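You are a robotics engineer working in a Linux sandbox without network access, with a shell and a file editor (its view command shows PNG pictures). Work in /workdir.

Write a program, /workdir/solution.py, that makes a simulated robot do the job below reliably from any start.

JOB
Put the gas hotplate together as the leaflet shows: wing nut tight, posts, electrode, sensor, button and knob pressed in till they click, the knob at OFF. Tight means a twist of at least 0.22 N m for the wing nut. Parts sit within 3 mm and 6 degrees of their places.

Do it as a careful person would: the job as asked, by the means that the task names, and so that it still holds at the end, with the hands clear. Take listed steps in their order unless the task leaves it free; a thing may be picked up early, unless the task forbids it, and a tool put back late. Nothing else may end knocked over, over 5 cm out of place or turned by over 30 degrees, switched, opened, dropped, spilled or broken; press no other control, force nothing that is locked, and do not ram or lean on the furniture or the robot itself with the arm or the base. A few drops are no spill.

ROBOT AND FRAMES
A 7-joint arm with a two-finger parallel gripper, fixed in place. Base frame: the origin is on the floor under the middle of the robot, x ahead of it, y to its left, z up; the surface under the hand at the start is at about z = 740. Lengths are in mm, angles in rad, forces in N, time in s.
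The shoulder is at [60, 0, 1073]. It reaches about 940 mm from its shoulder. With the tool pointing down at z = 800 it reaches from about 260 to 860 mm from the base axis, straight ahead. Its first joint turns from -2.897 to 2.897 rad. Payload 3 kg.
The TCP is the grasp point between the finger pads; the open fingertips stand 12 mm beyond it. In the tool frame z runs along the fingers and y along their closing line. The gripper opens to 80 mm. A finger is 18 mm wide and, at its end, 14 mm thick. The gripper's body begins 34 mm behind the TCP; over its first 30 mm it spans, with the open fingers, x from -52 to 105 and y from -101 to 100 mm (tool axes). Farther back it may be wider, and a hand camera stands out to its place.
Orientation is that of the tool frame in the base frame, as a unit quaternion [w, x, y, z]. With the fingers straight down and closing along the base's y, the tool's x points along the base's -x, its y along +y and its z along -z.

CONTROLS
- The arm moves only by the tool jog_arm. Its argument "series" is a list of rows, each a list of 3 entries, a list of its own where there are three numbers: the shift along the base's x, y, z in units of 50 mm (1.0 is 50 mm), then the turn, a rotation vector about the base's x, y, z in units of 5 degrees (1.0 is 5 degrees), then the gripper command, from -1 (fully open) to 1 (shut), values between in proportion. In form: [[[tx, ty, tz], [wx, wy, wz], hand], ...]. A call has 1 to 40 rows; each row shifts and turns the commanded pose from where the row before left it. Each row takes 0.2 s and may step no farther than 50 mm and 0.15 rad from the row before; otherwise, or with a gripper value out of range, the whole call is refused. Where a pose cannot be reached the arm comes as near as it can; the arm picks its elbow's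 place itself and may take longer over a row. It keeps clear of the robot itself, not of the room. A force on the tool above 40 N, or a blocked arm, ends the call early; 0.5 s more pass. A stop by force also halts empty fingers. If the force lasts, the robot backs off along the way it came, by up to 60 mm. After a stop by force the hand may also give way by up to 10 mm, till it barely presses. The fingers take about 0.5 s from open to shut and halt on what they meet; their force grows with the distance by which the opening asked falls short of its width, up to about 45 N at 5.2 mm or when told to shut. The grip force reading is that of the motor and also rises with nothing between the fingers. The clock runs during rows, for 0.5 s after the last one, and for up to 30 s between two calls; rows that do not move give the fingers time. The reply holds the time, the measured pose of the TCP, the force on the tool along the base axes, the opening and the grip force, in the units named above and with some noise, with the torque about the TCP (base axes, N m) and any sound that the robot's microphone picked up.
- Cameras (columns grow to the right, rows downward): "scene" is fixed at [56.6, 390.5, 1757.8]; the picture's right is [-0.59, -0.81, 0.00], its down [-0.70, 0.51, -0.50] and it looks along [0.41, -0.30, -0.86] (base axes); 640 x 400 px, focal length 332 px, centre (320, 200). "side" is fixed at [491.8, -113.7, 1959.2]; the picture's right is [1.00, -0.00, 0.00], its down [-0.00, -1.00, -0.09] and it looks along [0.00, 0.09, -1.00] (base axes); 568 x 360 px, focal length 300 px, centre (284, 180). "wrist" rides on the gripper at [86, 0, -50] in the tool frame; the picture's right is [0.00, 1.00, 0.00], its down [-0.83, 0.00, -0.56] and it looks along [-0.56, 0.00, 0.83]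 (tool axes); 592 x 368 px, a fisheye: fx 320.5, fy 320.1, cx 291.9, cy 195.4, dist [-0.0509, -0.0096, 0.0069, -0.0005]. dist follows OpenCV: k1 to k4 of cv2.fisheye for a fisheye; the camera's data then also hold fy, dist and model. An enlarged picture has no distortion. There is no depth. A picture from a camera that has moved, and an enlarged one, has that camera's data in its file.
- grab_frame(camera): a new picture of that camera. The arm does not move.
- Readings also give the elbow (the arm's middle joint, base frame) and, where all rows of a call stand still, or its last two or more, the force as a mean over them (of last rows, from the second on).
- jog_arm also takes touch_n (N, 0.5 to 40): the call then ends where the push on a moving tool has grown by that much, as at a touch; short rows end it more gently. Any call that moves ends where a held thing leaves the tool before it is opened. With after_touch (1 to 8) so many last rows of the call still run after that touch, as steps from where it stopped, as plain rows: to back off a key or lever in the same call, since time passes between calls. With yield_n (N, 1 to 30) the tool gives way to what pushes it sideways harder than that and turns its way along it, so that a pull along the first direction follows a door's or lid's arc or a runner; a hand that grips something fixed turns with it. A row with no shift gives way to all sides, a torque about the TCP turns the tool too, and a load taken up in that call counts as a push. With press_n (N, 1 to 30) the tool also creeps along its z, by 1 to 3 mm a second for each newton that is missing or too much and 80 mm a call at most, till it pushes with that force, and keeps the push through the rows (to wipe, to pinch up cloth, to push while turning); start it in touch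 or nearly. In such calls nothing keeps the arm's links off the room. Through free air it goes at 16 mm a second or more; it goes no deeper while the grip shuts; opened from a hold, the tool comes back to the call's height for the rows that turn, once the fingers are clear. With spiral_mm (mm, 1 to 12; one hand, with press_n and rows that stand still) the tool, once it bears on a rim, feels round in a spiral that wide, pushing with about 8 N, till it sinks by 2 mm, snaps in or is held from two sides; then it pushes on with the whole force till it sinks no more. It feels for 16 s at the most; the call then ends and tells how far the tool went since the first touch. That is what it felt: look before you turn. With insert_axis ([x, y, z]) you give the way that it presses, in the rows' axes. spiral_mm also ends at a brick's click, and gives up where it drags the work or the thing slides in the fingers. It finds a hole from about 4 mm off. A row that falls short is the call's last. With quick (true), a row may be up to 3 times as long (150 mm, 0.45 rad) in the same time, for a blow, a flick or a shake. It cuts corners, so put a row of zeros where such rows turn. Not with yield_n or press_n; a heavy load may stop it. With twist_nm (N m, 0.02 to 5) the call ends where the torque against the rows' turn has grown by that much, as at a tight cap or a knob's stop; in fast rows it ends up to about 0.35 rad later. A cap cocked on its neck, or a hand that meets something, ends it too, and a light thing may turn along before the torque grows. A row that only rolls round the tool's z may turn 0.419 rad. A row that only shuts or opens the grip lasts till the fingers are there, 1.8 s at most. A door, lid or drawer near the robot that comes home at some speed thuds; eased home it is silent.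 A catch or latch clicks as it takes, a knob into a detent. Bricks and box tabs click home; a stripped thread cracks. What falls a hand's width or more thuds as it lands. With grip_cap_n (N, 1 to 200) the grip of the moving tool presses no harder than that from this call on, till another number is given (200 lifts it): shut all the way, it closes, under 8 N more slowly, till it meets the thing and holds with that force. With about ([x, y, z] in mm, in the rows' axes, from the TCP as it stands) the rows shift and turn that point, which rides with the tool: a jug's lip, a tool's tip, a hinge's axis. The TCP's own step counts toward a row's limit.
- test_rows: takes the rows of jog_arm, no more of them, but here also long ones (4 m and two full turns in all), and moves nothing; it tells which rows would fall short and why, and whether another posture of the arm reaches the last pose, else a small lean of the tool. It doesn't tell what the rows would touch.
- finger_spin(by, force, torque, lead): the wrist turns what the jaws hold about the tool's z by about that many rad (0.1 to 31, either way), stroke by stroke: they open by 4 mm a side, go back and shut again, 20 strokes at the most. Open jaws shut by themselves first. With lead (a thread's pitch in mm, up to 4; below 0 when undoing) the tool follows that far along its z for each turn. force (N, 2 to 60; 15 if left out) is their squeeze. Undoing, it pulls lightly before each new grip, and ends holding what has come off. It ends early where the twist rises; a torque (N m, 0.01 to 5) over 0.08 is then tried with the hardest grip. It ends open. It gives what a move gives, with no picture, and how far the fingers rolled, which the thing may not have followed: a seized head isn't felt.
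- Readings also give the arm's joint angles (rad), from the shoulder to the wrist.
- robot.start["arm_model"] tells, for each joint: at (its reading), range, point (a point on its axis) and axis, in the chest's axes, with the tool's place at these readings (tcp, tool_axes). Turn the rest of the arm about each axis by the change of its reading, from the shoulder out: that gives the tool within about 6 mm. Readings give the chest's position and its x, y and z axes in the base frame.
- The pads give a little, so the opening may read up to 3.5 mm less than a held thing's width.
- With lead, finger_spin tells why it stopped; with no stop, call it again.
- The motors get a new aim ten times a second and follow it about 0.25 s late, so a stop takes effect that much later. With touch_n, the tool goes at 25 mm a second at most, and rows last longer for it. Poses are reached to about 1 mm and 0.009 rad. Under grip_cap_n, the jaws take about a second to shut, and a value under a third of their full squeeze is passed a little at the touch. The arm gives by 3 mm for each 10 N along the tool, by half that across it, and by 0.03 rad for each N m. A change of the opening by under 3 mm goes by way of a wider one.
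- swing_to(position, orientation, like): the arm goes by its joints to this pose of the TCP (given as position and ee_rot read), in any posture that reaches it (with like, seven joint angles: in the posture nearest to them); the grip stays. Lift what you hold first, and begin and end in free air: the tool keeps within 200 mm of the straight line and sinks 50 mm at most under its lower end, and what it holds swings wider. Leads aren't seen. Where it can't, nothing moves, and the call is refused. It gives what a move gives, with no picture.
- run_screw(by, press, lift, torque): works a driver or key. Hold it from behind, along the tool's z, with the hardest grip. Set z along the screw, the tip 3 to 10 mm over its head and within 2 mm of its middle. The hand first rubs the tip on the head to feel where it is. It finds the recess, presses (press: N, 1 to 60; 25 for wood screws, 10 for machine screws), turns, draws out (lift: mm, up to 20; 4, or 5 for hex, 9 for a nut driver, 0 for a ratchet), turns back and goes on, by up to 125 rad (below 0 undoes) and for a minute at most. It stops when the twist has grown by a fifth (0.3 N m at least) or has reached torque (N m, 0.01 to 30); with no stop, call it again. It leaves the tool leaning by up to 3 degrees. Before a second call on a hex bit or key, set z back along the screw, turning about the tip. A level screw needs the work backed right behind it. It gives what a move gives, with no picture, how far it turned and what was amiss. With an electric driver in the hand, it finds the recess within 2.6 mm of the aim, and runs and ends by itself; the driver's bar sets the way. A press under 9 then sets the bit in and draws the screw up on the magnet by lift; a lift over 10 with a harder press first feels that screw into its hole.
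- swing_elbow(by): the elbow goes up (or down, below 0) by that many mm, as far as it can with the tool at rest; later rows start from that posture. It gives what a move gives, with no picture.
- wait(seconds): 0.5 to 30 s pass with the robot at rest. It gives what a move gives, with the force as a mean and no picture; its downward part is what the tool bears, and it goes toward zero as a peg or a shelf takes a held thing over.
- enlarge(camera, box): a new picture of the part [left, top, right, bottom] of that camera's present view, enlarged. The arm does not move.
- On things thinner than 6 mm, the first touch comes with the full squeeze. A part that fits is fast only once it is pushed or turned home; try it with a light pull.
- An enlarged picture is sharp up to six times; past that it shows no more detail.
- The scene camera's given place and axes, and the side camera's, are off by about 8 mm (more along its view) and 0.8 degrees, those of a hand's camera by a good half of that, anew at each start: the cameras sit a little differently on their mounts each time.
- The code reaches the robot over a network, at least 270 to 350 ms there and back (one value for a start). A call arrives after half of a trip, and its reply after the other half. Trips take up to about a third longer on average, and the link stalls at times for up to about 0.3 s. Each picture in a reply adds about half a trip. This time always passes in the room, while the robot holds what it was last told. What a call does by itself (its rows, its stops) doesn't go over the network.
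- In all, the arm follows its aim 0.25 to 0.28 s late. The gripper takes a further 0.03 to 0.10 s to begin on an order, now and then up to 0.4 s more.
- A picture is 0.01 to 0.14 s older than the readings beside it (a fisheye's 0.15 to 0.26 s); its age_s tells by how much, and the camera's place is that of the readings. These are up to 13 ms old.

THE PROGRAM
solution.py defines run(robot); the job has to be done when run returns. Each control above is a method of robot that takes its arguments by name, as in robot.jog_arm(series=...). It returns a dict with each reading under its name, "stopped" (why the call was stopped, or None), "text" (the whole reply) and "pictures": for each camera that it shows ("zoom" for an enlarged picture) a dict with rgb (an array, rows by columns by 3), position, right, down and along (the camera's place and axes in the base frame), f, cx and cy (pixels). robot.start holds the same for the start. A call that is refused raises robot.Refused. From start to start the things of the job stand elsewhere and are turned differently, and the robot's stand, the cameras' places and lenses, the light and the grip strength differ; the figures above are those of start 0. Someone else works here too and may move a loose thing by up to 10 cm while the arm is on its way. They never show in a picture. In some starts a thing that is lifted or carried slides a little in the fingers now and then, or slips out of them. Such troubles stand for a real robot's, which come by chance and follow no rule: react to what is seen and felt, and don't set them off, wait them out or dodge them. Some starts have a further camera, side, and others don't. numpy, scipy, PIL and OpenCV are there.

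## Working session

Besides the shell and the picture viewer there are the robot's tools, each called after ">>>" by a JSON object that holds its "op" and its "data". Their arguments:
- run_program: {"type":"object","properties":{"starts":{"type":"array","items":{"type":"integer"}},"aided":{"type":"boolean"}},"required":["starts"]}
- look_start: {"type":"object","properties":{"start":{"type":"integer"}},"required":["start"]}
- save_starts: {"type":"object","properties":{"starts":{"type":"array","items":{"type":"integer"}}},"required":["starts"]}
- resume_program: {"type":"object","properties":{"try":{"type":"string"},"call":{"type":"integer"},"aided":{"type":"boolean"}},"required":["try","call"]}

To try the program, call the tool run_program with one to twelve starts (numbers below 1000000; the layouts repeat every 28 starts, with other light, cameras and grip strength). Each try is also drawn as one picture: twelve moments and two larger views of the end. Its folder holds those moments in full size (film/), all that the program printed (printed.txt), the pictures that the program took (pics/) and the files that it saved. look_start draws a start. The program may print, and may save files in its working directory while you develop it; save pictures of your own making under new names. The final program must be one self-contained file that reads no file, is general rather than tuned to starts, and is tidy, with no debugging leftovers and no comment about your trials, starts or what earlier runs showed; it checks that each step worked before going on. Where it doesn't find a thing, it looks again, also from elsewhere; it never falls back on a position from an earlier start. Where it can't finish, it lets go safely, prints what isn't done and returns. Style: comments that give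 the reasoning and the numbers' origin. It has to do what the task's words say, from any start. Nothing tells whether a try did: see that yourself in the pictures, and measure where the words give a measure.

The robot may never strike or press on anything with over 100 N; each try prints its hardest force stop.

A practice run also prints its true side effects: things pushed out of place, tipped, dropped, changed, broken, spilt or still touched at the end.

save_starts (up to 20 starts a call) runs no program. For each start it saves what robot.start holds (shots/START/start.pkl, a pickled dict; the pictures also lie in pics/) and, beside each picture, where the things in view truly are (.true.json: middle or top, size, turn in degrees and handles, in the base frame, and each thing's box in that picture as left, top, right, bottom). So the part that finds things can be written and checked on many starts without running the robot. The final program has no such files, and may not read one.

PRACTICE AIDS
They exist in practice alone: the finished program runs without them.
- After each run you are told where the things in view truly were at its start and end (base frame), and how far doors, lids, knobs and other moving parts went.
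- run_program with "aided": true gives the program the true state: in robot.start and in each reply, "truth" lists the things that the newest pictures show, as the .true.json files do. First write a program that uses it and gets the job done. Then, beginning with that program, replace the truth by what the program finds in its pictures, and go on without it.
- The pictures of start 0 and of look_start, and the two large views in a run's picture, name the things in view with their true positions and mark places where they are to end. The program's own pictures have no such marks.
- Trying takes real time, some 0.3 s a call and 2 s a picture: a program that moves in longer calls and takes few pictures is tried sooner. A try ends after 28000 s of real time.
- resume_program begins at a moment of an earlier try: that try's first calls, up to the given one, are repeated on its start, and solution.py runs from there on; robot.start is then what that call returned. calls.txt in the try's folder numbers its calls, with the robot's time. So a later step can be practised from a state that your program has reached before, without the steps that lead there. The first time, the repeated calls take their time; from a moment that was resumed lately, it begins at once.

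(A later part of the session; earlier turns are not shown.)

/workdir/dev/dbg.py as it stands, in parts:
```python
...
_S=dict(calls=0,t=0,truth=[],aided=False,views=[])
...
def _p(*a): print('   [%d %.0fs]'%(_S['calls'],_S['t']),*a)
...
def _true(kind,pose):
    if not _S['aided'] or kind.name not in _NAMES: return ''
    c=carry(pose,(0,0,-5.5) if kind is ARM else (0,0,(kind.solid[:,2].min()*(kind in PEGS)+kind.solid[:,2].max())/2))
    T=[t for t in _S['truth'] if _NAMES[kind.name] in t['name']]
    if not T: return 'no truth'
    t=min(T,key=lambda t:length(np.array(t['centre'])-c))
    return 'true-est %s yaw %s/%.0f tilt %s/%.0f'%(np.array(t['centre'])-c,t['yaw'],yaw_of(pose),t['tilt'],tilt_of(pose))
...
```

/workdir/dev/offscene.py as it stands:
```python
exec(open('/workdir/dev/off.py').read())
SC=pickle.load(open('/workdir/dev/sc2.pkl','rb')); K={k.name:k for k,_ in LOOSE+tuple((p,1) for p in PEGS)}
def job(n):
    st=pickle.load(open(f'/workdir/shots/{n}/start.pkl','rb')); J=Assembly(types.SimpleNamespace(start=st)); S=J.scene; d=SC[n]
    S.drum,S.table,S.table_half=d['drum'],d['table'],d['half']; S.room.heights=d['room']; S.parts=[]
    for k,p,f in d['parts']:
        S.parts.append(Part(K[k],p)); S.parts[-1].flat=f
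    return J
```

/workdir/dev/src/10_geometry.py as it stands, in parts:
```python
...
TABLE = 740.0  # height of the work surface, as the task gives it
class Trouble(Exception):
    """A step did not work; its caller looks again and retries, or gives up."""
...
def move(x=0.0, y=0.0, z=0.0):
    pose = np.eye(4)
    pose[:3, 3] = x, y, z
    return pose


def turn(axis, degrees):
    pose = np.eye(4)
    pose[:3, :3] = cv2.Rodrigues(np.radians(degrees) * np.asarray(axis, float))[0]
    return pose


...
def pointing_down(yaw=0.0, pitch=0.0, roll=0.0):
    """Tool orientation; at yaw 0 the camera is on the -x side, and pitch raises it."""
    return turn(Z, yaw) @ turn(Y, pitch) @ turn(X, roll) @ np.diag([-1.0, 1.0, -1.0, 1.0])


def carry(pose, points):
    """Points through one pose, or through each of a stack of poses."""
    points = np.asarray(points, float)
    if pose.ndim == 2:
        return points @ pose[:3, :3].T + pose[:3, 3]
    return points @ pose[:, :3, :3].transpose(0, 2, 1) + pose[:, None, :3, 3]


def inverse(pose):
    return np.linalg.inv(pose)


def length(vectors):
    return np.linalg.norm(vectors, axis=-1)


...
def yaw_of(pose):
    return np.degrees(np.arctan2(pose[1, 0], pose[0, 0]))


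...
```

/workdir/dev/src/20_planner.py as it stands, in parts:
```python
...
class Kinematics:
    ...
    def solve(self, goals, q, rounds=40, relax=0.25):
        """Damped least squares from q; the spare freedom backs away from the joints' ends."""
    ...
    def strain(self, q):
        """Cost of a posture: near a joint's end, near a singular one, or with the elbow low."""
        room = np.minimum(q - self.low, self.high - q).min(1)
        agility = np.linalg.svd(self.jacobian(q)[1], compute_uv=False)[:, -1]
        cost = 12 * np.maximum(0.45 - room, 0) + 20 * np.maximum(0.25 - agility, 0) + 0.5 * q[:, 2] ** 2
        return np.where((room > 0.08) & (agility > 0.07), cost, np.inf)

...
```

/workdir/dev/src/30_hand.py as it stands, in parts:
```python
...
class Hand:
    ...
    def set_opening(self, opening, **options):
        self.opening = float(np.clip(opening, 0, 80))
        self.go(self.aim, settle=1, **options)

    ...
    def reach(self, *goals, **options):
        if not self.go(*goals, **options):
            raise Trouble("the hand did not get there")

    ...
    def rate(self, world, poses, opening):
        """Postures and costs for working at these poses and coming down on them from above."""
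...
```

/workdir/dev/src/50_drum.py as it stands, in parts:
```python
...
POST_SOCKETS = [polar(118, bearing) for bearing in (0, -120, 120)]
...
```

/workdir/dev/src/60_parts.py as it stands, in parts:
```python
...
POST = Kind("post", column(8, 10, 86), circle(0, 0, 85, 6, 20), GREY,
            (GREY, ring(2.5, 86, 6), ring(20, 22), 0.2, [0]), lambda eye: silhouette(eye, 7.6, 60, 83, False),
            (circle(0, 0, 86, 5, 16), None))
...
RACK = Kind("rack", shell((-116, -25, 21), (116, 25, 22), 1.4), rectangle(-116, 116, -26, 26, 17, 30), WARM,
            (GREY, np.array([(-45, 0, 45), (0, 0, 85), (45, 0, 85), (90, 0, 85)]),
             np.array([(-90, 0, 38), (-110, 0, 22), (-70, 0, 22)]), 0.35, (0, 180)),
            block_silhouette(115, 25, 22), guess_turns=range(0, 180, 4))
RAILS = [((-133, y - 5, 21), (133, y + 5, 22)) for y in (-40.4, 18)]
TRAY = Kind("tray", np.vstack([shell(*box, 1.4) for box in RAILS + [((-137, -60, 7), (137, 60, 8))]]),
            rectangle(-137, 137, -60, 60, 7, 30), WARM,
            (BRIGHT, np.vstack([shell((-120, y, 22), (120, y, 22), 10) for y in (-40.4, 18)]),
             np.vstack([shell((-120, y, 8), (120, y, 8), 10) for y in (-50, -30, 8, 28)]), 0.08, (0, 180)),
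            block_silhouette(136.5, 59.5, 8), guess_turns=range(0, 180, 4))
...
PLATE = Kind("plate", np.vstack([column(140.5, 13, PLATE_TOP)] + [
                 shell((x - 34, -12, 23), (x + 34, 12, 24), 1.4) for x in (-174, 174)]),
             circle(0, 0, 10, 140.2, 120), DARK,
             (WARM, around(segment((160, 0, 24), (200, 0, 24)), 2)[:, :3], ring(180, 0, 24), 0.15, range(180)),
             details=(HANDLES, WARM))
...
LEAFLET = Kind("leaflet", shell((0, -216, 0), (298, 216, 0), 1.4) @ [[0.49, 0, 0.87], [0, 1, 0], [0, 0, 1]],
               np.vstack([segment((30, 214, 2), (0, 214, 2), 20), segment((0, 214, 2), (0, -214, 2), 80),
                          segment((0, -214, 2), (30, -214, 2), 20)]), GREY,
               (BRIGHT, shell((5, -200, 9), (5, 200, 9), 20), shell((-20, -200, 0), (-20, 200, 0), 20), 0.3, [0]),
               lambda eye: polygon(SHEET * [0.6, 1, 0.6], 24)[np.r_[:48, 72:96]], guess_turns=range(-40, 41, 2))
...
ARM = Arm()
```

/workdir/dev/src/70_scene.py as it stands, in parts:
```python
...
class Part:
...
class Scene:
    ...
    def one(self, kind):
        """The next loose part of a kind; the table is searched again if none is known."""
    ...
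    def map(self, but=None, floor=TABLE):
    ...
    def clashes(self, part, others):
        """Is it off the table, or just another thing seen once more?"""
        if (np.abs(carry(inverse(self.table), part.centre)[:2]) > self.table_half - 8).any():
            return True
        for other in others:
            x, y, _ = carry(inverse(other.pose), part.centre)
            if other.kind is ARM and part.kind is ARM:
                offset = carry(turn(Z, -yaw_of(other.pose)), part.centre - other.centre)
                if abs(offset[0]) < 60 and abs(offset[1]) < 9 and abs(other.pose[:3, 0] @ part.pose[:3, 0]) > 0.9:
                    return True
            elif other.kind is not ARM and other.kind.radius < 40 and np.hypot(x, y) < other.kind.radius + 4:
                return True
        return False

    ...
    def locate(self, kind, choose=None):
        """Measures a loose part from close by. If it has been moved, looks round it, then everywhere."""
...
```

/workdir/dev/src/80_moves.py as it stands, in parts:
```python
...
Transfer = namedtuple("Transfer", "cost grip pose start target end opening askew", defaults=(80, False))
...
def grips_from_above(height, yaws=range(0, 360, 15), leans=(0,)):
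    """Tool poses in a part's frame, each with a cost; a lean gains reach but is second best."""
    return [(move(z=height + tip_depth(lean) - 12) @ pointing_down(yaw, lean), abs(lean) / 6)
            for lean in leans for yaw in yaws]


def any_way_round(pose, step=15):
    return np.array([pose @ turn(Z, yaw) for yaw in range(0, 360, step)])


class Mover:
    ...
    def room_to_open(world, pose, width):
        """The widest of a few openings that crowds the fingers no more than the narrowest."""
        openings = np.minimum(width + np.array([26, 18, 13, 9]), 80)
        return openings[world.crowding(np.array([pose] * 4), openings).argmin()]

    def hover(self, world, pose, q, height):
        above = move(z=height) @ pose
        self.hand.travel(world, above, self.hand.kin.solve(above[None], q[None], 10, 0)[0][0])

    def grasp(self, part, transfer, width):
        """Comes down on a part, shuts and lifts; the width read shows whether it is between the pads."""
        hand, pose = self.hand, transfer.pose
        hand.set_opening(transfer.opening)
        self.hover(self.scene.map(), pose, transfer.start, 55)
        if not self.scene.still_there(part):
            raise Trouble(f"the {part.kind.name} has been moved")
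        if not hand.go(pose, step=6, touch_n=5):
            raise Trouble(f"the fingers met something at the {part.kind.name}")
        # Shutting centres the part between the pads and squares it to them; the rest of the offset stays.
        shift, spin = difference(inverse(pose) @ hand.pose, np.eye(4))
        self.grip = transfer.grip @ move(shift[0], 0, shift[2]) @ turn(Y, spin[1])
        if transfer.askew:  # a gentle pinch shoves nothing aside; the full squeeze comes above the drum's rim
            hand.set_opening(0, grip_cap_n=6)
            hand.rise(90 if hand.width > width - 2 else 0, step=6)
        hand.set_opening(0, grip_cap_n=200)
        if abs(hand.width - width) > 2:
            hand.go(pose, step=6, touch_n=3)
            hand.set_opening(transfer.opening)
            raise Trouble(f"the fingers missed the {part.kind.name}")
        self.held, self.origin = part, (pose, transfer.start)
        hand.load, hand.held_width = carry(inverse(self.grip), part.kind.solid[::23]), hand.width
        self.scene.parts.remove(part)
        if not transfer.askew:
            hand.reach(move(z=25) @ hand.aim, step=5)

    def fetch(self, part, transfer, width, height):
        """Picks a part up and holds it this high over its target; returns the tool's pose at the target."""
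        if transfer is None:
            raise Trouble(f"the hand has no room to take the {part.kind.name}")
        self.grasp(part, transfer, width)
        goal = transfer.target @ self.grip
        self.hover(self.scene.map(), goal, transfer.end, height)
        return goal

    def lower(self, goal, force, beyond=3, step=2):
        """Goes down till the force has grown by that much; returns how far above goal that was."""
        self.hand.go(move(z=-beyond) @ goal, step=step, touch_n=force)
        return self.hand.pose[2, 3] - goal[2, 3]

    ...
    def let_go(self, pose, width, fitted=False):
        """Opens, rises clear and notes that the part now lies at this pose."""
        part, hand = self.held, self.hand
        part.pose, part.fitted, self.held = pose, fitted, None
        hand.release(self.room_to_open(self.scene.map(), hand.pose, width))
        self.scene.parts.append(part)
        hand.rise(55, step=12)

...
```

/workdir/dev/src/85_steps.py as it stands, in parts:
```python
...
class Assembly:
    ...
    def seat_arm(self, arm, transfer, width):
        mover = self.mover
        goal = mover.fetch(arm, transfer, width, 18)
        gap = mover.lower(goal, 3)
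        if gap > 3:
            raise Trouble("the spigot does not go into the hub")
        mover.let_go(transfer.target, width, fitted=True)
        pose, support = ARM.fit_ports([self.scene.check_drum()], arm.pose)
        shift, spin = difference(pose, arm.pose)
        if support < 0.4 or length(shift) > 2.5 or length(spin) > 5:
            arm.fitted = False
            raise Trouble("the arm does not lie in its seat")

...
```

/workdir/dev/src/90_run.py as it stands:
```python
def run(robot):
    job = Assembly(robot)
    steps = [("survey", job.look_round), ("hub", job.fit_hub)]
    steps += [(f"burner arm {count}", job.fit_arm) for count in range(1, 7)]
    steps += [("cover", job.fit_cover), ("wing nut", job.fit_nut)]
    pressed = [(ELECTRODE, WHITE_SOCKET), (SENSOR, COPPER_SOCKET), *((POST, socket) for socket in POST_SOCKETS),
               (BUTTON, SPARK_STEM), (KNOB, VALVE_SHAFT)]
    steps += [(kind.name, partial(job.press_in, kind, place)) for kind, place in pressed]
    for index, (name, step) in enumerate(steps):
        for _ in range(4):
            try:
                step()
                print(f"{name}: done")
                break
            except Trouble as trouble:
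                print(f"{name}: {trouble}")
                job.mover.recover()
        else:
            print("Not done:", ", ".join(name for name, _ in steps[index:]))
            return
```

```bash
cd /workdir
python3 - <<'E'
def sub(f,a,b):
    s=open(f).read(); assert a in s,(f,a); open(f,'w').write(s.replace(a,b))
f='dev/src/85_steps.py'
sub(f,'''        gap = mover.lower(goal, 3)
        if gap > 3:
            raise Trouble("the spigot does not go into the hub")
''','''        # The spigot is 11 mm long and may rub in its hole.
        if not any(mover.lower(goal, force) < 1.5 for force in (4, 7, 10)):
            raise Trouble("the spigot does not go into the hub")
''')
s=open(f).read().rstrip('\n')+'''

    def plate_path(self, plate):
        """Poses of the plate from the table to the posts, with its +x handle in the hand.

        It weighs 10 N, and the pads hold only a quarter of the moment that it has about a handle. So it
        goes like a wheelbarrow: tipped up on the other handle, drawn to the nearest post, levered over
        that, and slid on till the ring on its underside can drop round all three posts.
        """
        frame = self.scene.drum @ turn(Z, -90)

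        def tipped(tilt):
            pose = plate @ move(-203, 0, 11) @ turn(Y, -tilt) @ move(203, 0, -11)
            feet = carry(pose, [(-133, 0, 0), (-203, 0, 11)])[:, 2] - (0, 5)  # the ring, the handle's rounded end
            return move(z=TABLE - feet.min()) @ pose

        def on_post(tilt, contact):
            return frame @ move(-107, 0, 100) @ turn(Y, -tilt) @ move(-contact, 0, -6)

        # At 36 degrees the underside clears the drum's rim and meets the post 34 mm behind its middle.
        return ([tipped(tilt) for tilt in (0, 5, 12, 20, 28, 36)],
                [frame @ move(-50) @ inverse(frame) @ on_post(36, -34.5), on_post(36, -34.5)],
                [on_post(tilt, -30) for tilt in (30, 23, 16, 9)],
                [on_post(9, -107)],
                [on_post(4, -107), on_post(0, -107)])

    def fit_plate(self):
        scene, hand, mover = self.scene, self.hand, self.mover
        plate = scene.locate(PLATE)
        if plate.pose[:3, 0] @ scene.drum[:3, 1] > 0:
            plate.pose = plate.pose @ turn(Z, 180)
        path = self.plate_path(plate.pose)
        grips = np.array([move(180) @ grip for grip, _ in grips_from_above(14, (0, 180), range(-20, 21, 10))])
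        starts, costs = hand.rate(scene.map(), plate.pose @ grips, 34)
        q = starts
        for pose in sum(path, []):
            q, solved = hand.kin.solve(pose @ grips, q, 20, 0.1)
            costs += np.where(solved, hand.kin.strain(q) / 8, np.inf)
        k = costs.argmin()
        if np.isinf(costs[k]):
            raise Trouble("the hand has no room to take the plate")
        pose = plate.pose @ grips[k]
        mover.grasp(plate, Transfer(0, grips[k], pose, starts[k], None, None, mover.room_to_open(scene.map(), pose, 25)), 22)
        for poses, step in zip(path, (10, 12, 6, 5, 2)):
            hand.reach(*(pose @ mover.grip for pose in poses), step=step, settle=2)
            self.watch_plate()
        mover.let_go(path[-1][-1], 22, fitted=True)
        for socket in POST_SOCKETS:
            print(self.plate_height(socket))

    def watch_plate(self):
        pass

    def plate_height(self, place):
        """Feels how far the plate's top lies above its proper height at this place on the drum."""
        poses = any_way_round(self.scene.drum @ move(*place, 108 + 12 + 2)) @ pointing_down()
        world = self.scene.map()
        q, costs = self.hand.rate(world, poses, 0)
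        k = (costs + 0.5 * length(q - self.hand.q)).argmin()
        self.hand.set_opening(0)
        self.mover.hover(world, poses[k], q[k], 12)
        return self.mover.lower(move(z=-2) @ poses[k], 2, step=1.5)


'''
open(f,'w').write(s)
f='dev/src/80_moves.py'
sub(f,'''        if not transfer.askew:
            hand.reach(move(z=25) @ hand.aim, step=5)
''','')
sub(f,'''        self.grasp(part, transfer, width)
''','''        self.grasp(part, transfer, width)
        if not transfer.askew:
            self.hand.reach(move(z=25) @ self.hand.aim, step=5)
''')
sub(f,"Comes down on a part, shuts and lifts; the width","Comes down on a part and shuts; the width")
f='dev/src/90_run.py'
sub(f,'''    for index, (name''','''    steps += [("plate", job.fit_plate)]
    for index, (name''')
f='dev/src/70_scene.py'
sub(f,'''            if other.kind is ARM and part.kind is ARM:''','''            if other.kind is TRAY and part.kind is ARM and abs(x) < 110 and abs(y) < 55:
                top = carry(inverse(other.pose) @ part.pose, np.outer(np.linspace(-45, 45, 10), X)) + 7 * Z
                rails = np.min([np.abs(top[:, 1] - low[1] - 5) for low, _ in RAILS], 0) < 7
                if np.mean(top[:, 2] < np.where(rails, 26, 14)) > 0.3:  # it would lie in the wood
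                    return True
            elif other.kind is ARM and part.kind is ARM:''')
E
cat >> dev/dbg.py <<'E'
def _wp(s):
    r=s.hand.robot.grab_frame(camera='wrist'); f=s.hand.force
    if _S['aided']:
        r=s.hand.robot.grab_frame(camera='scene'); _p('plate',_true(PLATE,s.hand.pose@inverse(s.mover.grip)),f,r['wrist_torque'],'w',s.hand.width,[(t['centre'],t['yaw'],t['tilt']) for t in r['truth'] if 'drum' in t['name']])
Assembly.watch_plate=_wp
E
cat > /tmp/t4.py <<'E'
exec(open('/workdir/dev/offscene.py').read())
for n in sorted(SC):
    J=job(n); S=J.scene; hand=J.hand; plate=S.one(PLATE)
    if plate.pose[:3, 0] @ S.drum[:3, 1] > 0: plate.pose = plate.pose @ turn(Z, 180)
    S.parts=[p for p in S.parts if p.kind in (PLATE,LEAFLET,TRAY,RACK)]+[Part(POST,S.drum@move(*s,14)) for s in POST_SOCKETS]
    path=J.plate_path(plate.pose)
    grips = np.array([move(180) @ grip for grip, _ in grips_from_above(14, (0, 180), range(-20, 21, 10))])
    starts, costs = hand.rate(S.map(), plate.pose @ grips, 34); c0=costs.copy(); q=starts
    for pose in sum(path, []):
        q, solved = hand.kin.solve(pose @ grips, q, 20, 0.1); costs += np.where(solved, hand.kin.strain(q) / 8, np.inf)
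    print(n,carry(inverse(S.drum),plate.centre).round(),round(yaw_of(inverse(S.drum)@plate.pose)),c0,costs)
E
python3 /tmp/t4.py
```

```text
0 [ -2. 390.  10.] -92 [2.5 inf 2.4 inf 2.1 inf 6.  inf inf 2. ] [4.4 inf 4.1 inf 3.9 inf inf inf inf 2. ]
1 [ 14. 380.  10.] -96 [5.7 inf 5.7 inf 8.  inf inf inf inf 3. ] [inf inf inf inf inf inf inf inf inf inf]
2 [ 14. 373.   9.] -92 [3.5 inf 4.  inf inf inf inf inf inf 6. ] [6.4 inf 6.4 inf inf inf inf inf inf 6. ]
3 [ 13. 390.  10.] -96 [3.4 inf 3.1 inf 2.5 inf 6.  inf inf 2. ] [6.1 inf 5.4 inf 4.7 inf 8.  inf inf 2. ]
5 [ 40. 377.  10.] -90 [3.  inf 3.3 inf 6.1 inf inf inf inf 3. ] [5.7 inf 5.3 inf 7.6 inf inf inf inf 3.1]
7 [ -4. 433.  10.] -94 [3.2 inf 2.7 inf 2.1 6.  2.  2.  2.  2. ] [5.7 inf 4.8 inf 3.9 6.  3.6 2.  3.2 2. ]
9 [ 11. 396.  10.] -93 [4.4 inf 3.2 inf 2.4 inf 3.  inf inf 2. ] [inf inf inf inf 4.8 inf 4.7 inf inf inf]
10 [  1. 405.  10.] -93 [3.4 inf 3.  inf 2.4 inf 2.  inf 6.  2. ] [6.  inf 5.3 inf 4.4 inf 3.9 inf 7.4 2. ]
```

```bash
cd /workdir; ls; ls dev dev/src; wc -l dev/src/*.py
```

```text
dev
pics
runs
shots
solution.py
start0
dev:
base0.py
base1.py
build.sh
d1.py
dbg.py
e1.py
e2.py
e3.py
e4.py
e5.py
e6.py
e7.py
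e8.py
ehead.py
head.py
last.sh
mont.py
off.py
offscene.py
pics.sh
sc2.pkl
src
v0.py
x1.py
xhead.py

dev/src:
10_geometry.py
20_planner.py
30_hand.py
40_vision.py
50_drum.py
60_parts.py
70_scene.py
80_moves.py
85_steps.py
90_run.py
   97 dev/src/10_geometry.py
  160 dev/src/20_planner.py
  131 dev/src/30_hand.py
  272 dev/src/40_vision.py
   56 dev/src/50_drum.py
  195 dev/src/60_parts.py
  260 dev/src/70_scene.py
  191 dev/src/80_moves.py
  263 dev/src/85_steps.py
   21 dev/src/90_run.py
 1646 total
```

```bash
cd /workdir; cat dev/src/10_geometry.py dev/src/20_planner.py dev/src/30_hand.py
```

```text
from collections import namedtuple
from functools import partial

import cv2
import numpy as np
from scipy import ndimage
from scipy.spatial.transform import Rotation

X, Y, Z = np.eye(3)
TABLE = 740.0  # height of the work surface, as the task gives it


class Trouble(Exception):
    """A step did not work; its caller looks again and retries, or gives up."""


# ---------------------------------------------------------------- geometry
# Poses are 4 x 4 matrices in mm; angles are in degrees unless said otherwise.

def move(x=0.0, y=0.0, z=0.0):
    pose = np.eye(4)
    pose[:3, 3] = x, y, z
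    return pose


def turn(axis, degrees):
    pose = np.eye(4)
    pose[:3, :3] = cv2.Rodrigues(np.radians(degrees) * np.asarray(axis, float))[0]
    return pose


def twist(six):
    """The pose of a shift (mm) and a rotation vector (degrees)."""
    return move(*six[:3]) @ turn(six[3:6], 1.0)


def upright(x, y, z, yaw=0.0):
    return move(x, y, z) @ turn(Z, yaw)


def pointing_down(yaw=0.0, pitch=0.0, roll=0.0):
    """Tool orientation; at yaw 0 the camera is on the -x side, and pitch raises it."""
    return turn(Z, yaw) @ turn(Y, pitch) @ turn(X, roll) @ np.diag([-1.0, 1.0, -1.0, 1.0])


def carry(pose, points):
    """Points through one pose, or through each of a stack of poses."""
    points = np.asarray(points, float)
    if pose.ndim == 2:
        return points @ pose[:3, :3].T + pose[:3, 3]
    return points @ pose[:, :3, :3].transpose(0, 2, 1) + pose[:, None, :3, 3]


def inverse(pose):
    return np.linalg.inv(pose)


def length(vectors):
    return np.linalg.norm(vectors, axis=-1)


def unit(vectors):
    return vectors / (length(vectors)[..., None] + 1e-9)


def polar(radius, bearing):
    return radius * np.cos(np.radians(bearing)), radius * np.sin(np.radians(bearing))


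def yaw_of(pose):
    return np.degrees(np.arctan2(pose[1, 0], pose[0, 0]))


def tilt_of(pose):
    return np.degrees(np.arccos(np.clip(pose[2, 2], -1, 1)))


def wrapped(degrees, period=360):
    return (degrees + period / 2) % period - period / 2


def difference(goal, pose):
    """Shift (mm) and rotation vector (degrees), in base axes, from pose to goal."""
    spin = Rotation.from_matrix(goal[:3, :3] @ pose[:3, :3].T).as_rotvec()
    return goal[:3, 3] - pose[:3, 3], np.degrees(spin)


def shell(low, high, spacing):
    """Points on the faces of a box."""
    axes = [np.linspace(a, b, int(np.ceil((b - a) / spacing)) + 1) for a, b in zip(low, high)]
    faces = []
    for k in range(3):
        ends = [axis[[0, -1]] if j == k else axis for j, axis in enumerate(axes)]
        faces.append(np.stack(np.meshgrid(*ends), -1).reshape(-1, 3))
    return np.unique(np.concatenate(faces), axis=0)


# ---------------------------------------------------------------- kinematics and clearance

class Kinematics:
    """Forward and inverse kinematics of the arm model, for many postures at once."""

    def __init__(self, start):
        model = start["arm_model"]
        chest = move(*start["chest position"])
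        chest[:3, :3] = np.array(start["chest axes"]).T
        self.zero = np.array(model["at"])
        self.low, self.high = np.array(model["range"]).T
        self.points = carry(chest, model["point"])
        self.axes = unit(np.array(model["axis"]) @ chest[:3, :3].T)
        tool = move(*model["tcp"])
        tool[:3, :3] = Rotation.from_matrix(np.array(model["tool_axes"]).T).as_matrix()
        self.tool = chest @ tool

    def forward(self, q):
        """Tool poses, and the point and the axis of each joint."""
        pose = np.tile(np.eye(4), (len(q), 1, 1))
        points, axes = [], []
        for point, axis, angle in zip(self.points, self.axes, (q - self.zero).T):
            points.append(pose[:, :3, :3] @ point + pose[:, :3, 3])
            axes.append(pose[:, :3, :3] @ axis)
            cross = np.cross(np.eye(3), axis)
            joint = np.tile(np.eye(4), (len(q), 1, 1))
            joint[:, :3, :3] += (np.sin(angle)[:, None, None] * cross
                                 + (1 - np.cos(angle))[:, None, None] * (cross @ cross))
            joint[:, :3, 3] = point - joint[:, :3, :3] @ point
            pose = pose @ joint
        return pose @ self.tool, np.stack(points, 1), np.stack(axes, 1)

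    def jacobian(self, q):
        """Tool poses and Jacobians, with 300 mm weighed like one radian."""
        pose, points, axes = self.forward(q)
        linear = np.cross(axes, pose[:, None, :3, 3] - points) / 300
        return pose, np.concatenate([linear, axes], 2).transpose(0, 2, 1)

    def solve(self, goals, q, rounds=40, relax=0.25):
        """Damped least squares from q; the spare freedom backs away from the joints' ends."""
        q = np.array(q, float)
        for k in range(rounds + 1):
            pose, jac = self.jacobian(q)
            spin = Rotation.from_matrix(goals[:, :3, :3] @ pose[:, :3, :3].transpose(0, 2, 1))
            error = np.hstack([(goals[:, :3, 3] - pose[:, :3, 3]) / 300, spin.as_rotvec()])
            if k == rounds:
                return q, length(error) < 0.004
            wish = 2 * (np.maximum(self.low + 0.6 - q, 0) - np.maximum(q - self.high + 0.6, 0))
            wish[:, 2] -= 0.4 * q[:, 2]  # keeps the elbow up
            wish *= relax if k < rounds - 6 else 0
            rest = error[..., None] - jac @ wish[..., None]
            square = jac @ jac.transpose(0, 2, 1) + 2e-3 * np.eye(6)
            step = wish + (jac.transpose(0, 2, 1) @ np.linalg.solve(square, rest))[..., 0]
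            step *= np.minimum(1, 0.5 / (np.abs(step).max(1, keepdims=True) + 1e-9))
            q = np.clip(q + step, self.low, self.high)

    def strain(self, q):
        """Cost of a posture: near a joint's end, near a singular one, or with the elbow low."""
        room = np.minimum(q - self.low, self.high - q).min(1)
        agility = np.linalg.svd(self.jacobian(q)[1], compute_uv=False)[:, -1]
        cost = 12 * np.maximum(0.45 - room, 0) + 20 * np.maximum(0.25 - agility, 0) + 0.5 * q[:, 2] ** 2
        return np.where((room > 0.08) & (agility > 0.07), cost, np.inf)

    def postures(self, goals):
        """The best of a few elbow-up postures for each pose, and its cost (inf: out of reach)."""
        offset = goals[:, :3, 3] - 200 * goals[:, :3, 2] - self.points[0]
        bearing = np.arctan2(offset[:, 1], offset[:, 0])
        yaw = np.arctan2(goals[:, 1, 0] * -1 - goals[:, 0, 1], goals[:, 1, 1] - goals[:, 0, 0])
        middle = (self.low[6] + self.high[6]) / 2
        seeds = []
        for swivel, extra in ((0, 0), (0.7, 0.7), (-0.7, -0.7)):
            q = np.tile([0, 0.2, swivel, 1.9, 0, 1.0, 0], (len(goals), 1))
            q[:, 0] = bearing - 0.8 * swivel
            q[:, 6] = middle + wrapped(bearing - yaw + extra - middle, 2 * np.pi)
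            seeds.append(np.clip(q, self.low, self.high))
        q, solved = self.solve(np.tile(goals, (3, 1, 1)), np.concatenate(seeds))
        cost = np.where(solved, self.strain(q), np.inf).reshape(3, -1)
        best, each = cost.argmin(0), np.arange(len(goals))
        return q.reshape(3, -1, 7)[best, each], cost[best, each]

    def spare_reach(self, goals):
        """How much farther the arm could stretch at each pose, whatever the joints' ends."""
        shoulder, elbow, wrist = self.points[[1, 3, 5]]
        offset, seen = carry(inverse(self.tool), wrist), carry(inverse(goals), shoulder[None])[:, 0]
        needed = np.hypot(length(seen[:, :2]) - length(offset[:2]), seen[:, 2] - offset[2])
        return length(elbow - shoulder) + length(wrist - elbow) - needed

    def links(self, q):
        """Tool poses, and points on the undersides of balls that cover the forearm and the wrist."""
        pose, points, axes = self.forward(q)
        elbow, wrist = points[:, 3], points[:, 5]
        balls = [elbow + t * (wrist - elbow) for t in (0, 0.35, 0.7, 1)]
        balls += [wrist + side * axes[:, 5] for side in (-70, 70)]
        balls += [pose[:, :3, 3] - back * pose[:, :3, 2] for back in (130, 200, 250)]
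        bowl = [(*polar(55 * np.cos(dip), bearing), -55 * np.sin(dip))
                for dip, step in ((0, 30), (0.55, 36), (1.1, 72), (1.57, 360)) for bearing in range(0, 360, step)]
        return pose, (np.stack(balls, 1)[:, :, None] + bowl).reshape(len(q), -1, 3)


# The gripper's body, its flange, the bracket behind and the camera in the tool frame: the task's
# figures, refined by touching the table's edge with each side.
PALM = np.concatenate([shell((-17, -96, -42), (17, 96, -34), 8), shell((-21, -101, -70), (21, 101, -42), 10),
                       shell((-24, -101, -100), (24, 101, -70), 15), shell((-30, -50, -110), (30, 50, -70), 15),
                       shell((-52, -16, -105), (-21, 16, -43), 10),
                       shell((21, -16, -60), (100, 16, -47), 8), shell((30, -14, -100), (109, 14, -62), 12)])
# A finger is 18 x 14 mm at the tip and 21 x 26 mm at the root.
FINGER = shell((-9, 0, -34), (9, 14, 12), 4.7)
FINGER[:, :2] *= 1 + (12 - FINGER[:, 2:]) / (320, 54)
TIP = FINGER[FINGER[:, 2] == 12]


def finger_points(opening, finger=FINGER):
    """Both fingers at this opening, or at each of several."""
    points = finger + np.multiply.outer(opening, Y)[..., None, :] / 2
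    return np.concatenate([points, points * [1, -1, 1]], -2)


class HeightMap:
    """The highest thing over each 2 mm cell; hands come and go vertically, so that suffices."""
    CELL, CORNER, SIZE = 2.0, np.array([-300.0, -1200.0]), (800, 1200)

    def __init__(self):
        self.heights = np.full(self.SIZE, TABLE, np.float32)
        self.grown = {}

    def cells(self, points):
        index = np.rint((points[..., :2] - self.CORNER) / self.CELL).astype(np.int32)
        return np.clip(index[..., 0], 0, self.SIZE[0] - 1), np.clip(index[..., 1], 0, self.SIZE[1] - 1)

    def add(self, points):
        np.maximum.at(self.heights, self.cells(points), points[:, 2])

    def places(self):
        return np.dstack([np.indices(self.SIZE).transpose(1, 2, 0) * self.CELL + self.CORNER, self.heights])

    def under(self, points):
        return self.heights[self.cells(points)]

    def headroom(self, points, aside):
        """For each set of points: its least height above all that is within that distance to the side."""
        if aside not in self.grown:
            size = 2 * int(round(aside / self.CELL)) + 1
            self.grown[aside] = cv2.dilate(self.heights, cv2.getStructuringElement(cv2.MORPH_ELLIPSE, (size, size)))
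        return (points[..., 2] - self.grown[aside][self.cells(points)]).min(-1)

    def clears(self, points, aside, above):
        return self.headroom(points, aside) >= above

    def crowding(self, poses, opening):
        """Cost of the hand's nearness to things at each pose (inf: too near)."""
        fingers = carry(poses, finger_points(opening))
        cost = np.where(self.clears(fingers, 2, 0.8), 2.0 * ~self.clears(fingers, 4, 0.8), np.inf)
        free = np.isfinite(cost)
        if free.any():
            palm = carry(poses[free], PALM)
            extra = 3.0 * ~self.clears(palm, 10, 7) + 1.0 * ~self.clears(palm, 20, 7)
            cost[free] += np.where(self.clears(palm, 6, 3), extra, np.inf)
        return cost


# ---------------------------------------------------------------- motion

class Hand:
    """The robot's controls, with the pose that it was last told to take."""

    def __init__(self, robot):
        self.robot = robot
        self.kin = Kinematics(robot.start)
        self.opening = 80.0  # as commanded
        self.load = None  # points of the held thing in the tool frame
        self.held_width = 0.0
        self.snapped = False
        self.note(robot.start)
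        self.aim = self.pose

    def note(self, reply):
        w, x, y, z = reply["ee_rot"]
        self.pose = move(*reply["position"])
        self.pose[:3, :3] = Rotation.from_quat([x, y, z, w]).as_matrix()
        self.q = np.array(reply["joint angles"])
        self.width = reply["width"]
        self.force = np.array(reply.get("mean force", reply["wrist_force"]))
        self.snapped |= any(line.startswith("heard") and "snap" in line for line in reply["text"].split("\n"))
        if self.load is not None and self.width < self.held_width - 4:
            self.load = None
            self.aim = self.pose
            raise Trouble("the part slipped out of the fingers")
        return reply

    def rows(self, goals, step, settle):
        """Rows along straight lines through the goals: step mm and step / 6 degrees each at most."""
        rows, start, grip = [], self.aim, 1 - self.opening / 40
        for goal in goals:
            shift, spin = difference(goal, start)
            count = int(np.ceil(max(length(shift) / step, length(spin) / min(8, max(step / 6, 2)), 1e-6)))
            rows += [[(shift / count / 50).tolist(), (spin / count / 5).tolist(), grip]] * count
            start = goal
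        return rows + [[[0, 0, 0], [0, 0, 0], grip]] * settle

    def go(self, *goals, step=40, settle=0, **options):
        """Moves in straight lines; True if it got there without a stop."""
        rows = self.rows(goals, step, settle)
        for first in range(0, len(rows), 40):
            reply = self.note(self.robot.jog_arm(series=rows[first:first + 40], **options))
            short = "out of reach" in reply["text"] and length(difference(goals[-1], self.pose)[0]) > 3
            if reply["stopped"] or (short and first + 40 >= len(rows)):
                self.aim = self.pose
                return False
        self.aim = self.pose if "press_n" in options else goals[-1]
        return True

    def rise(self, height, **options):
        return self.go(move(z=height) @ self.aim, **options)

    def set_opening(self, opening, **options):
        self.opening = float(np.clip(opening, 0, 80))
        self.go(self.aim, settle=1, **options)

    def release(self, opening):
        self.load = None
        self.set_opening(opening)

    def path_is_free(self, world, start, end):
        """Is the straight line in joint space well clear, for the hand, its load and the arm?"""
        count = int(np.abs(end - start).max() / 0.04) + 3
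        poses, balls = self.kin.links(np.linspace(start, end, count))
        parts = [PALM[::3], finger_points(max(self.width, self.opening))[::5]]
        points = np.concatenate(parts + ([] if self.load is None else [self.load]))
        return world.clears(carry(poses, points), 20, 20).all() and world.clears(balls, 20, 20).all()

    def swing(self, goal, q):
        """One joint move; halved where swing_to's bounds (200 mm aside, 50 mm down) might bend it."""
        places = self.kin.forward(np.linspace(self.q, q, 9))[0][:, :3, 3]
        aside = length(places - np.linspace(places[0], places[-1], 9)).max()
        if aside < 150 and places[:, 2].min() > min(places[0, 2], places[-1, 2]) - 35:
            x, y, z, w = Rotation.from_matrix(goal[:3, :3]).as_quat().tolist()
            try:
                reply = self.note(self.robot.swing_to(position=goal[:3, 3].tolist(),
                                                      orientation=[w, x, y, z], like=q.tolist()))
                self.aim = self.pose if reply["stopped"] else goal
                if reply["stopped"]:
                    raise Trouble("the arm was stopped on its way")
                return
            except self.robot.Refused:
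                if np.abs(q - self.q).max() < 0.5:  # so short that a straight move is much the same
                    return self.reach(goal)
        half = (self.q + q) / 2
        self.swing(self.kin.forward(half[None])[0][0], half)
        self.swing(goal, q)

    def reach(self, *goals, **options):
        if not self.go(*goals, **options):
            raise Trouble("the hand did not get there")

    def travel(self, world, goal, q):
        """Goes up, across by the joints and down to goal, no higher than the things ask for."""
        ups = np.array([0, 30, 60, 100, 150, 210, 280])
        lifted = []
        for pose, posture in ((self.pose, self.q), (goal, q)):
            chain = [posture]
            for up in ups[1:]:
                higher, solved = self.kin.solve((move(z=up) @ pose)[None], chain[-1][None], 10, 0)
                if not solved[0]:
                    break
                chain.append(higher[0])
            lifted.append([(up, posture) for up, posture in zip(ups, chain)
                           if self.path_is_free(world, posture, posture)])
        routes = sorted(((a, b) for a in lifted[0] for b in lifted[1]), key=lambda r: r[0][0] + r[1][0])
        for (up, start), (over, end) in routes:
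            if self.path_is_free(world, start, end):
                if up and not self.rise(up, step=25):
                    raise Trouble("the hand could not rise")
                self.swing(move(z=over) @ goal, end)
                if over and not self.go(goal, step=25):
                    raise Trouble("the hand could not come down")
                return
        raise Trouble("there is no free way")

    def rate(self, world, poses, opening):
        """Postures and costs for working at these poses and coming down on them from above."""
        cost = world.crowding(poses, np.minimum(opening, 80))
        q = np.zeros((len(poses), 7))
        free = np.isfinite(cost)
        if free.any():
            q[free], strain = self.kin.postures(poses[free])
            above, solved = self.kin.solve(move(z=70) @ poses[free], q[free], 10, 0)
            clear = world.clears(self.kin.links(q[free])[1], 10, 10)
            cost[free] += np.where(solved & clear, np.maximum(strain, self.kin.strain(above)), np.inf)
        return q, cost
```

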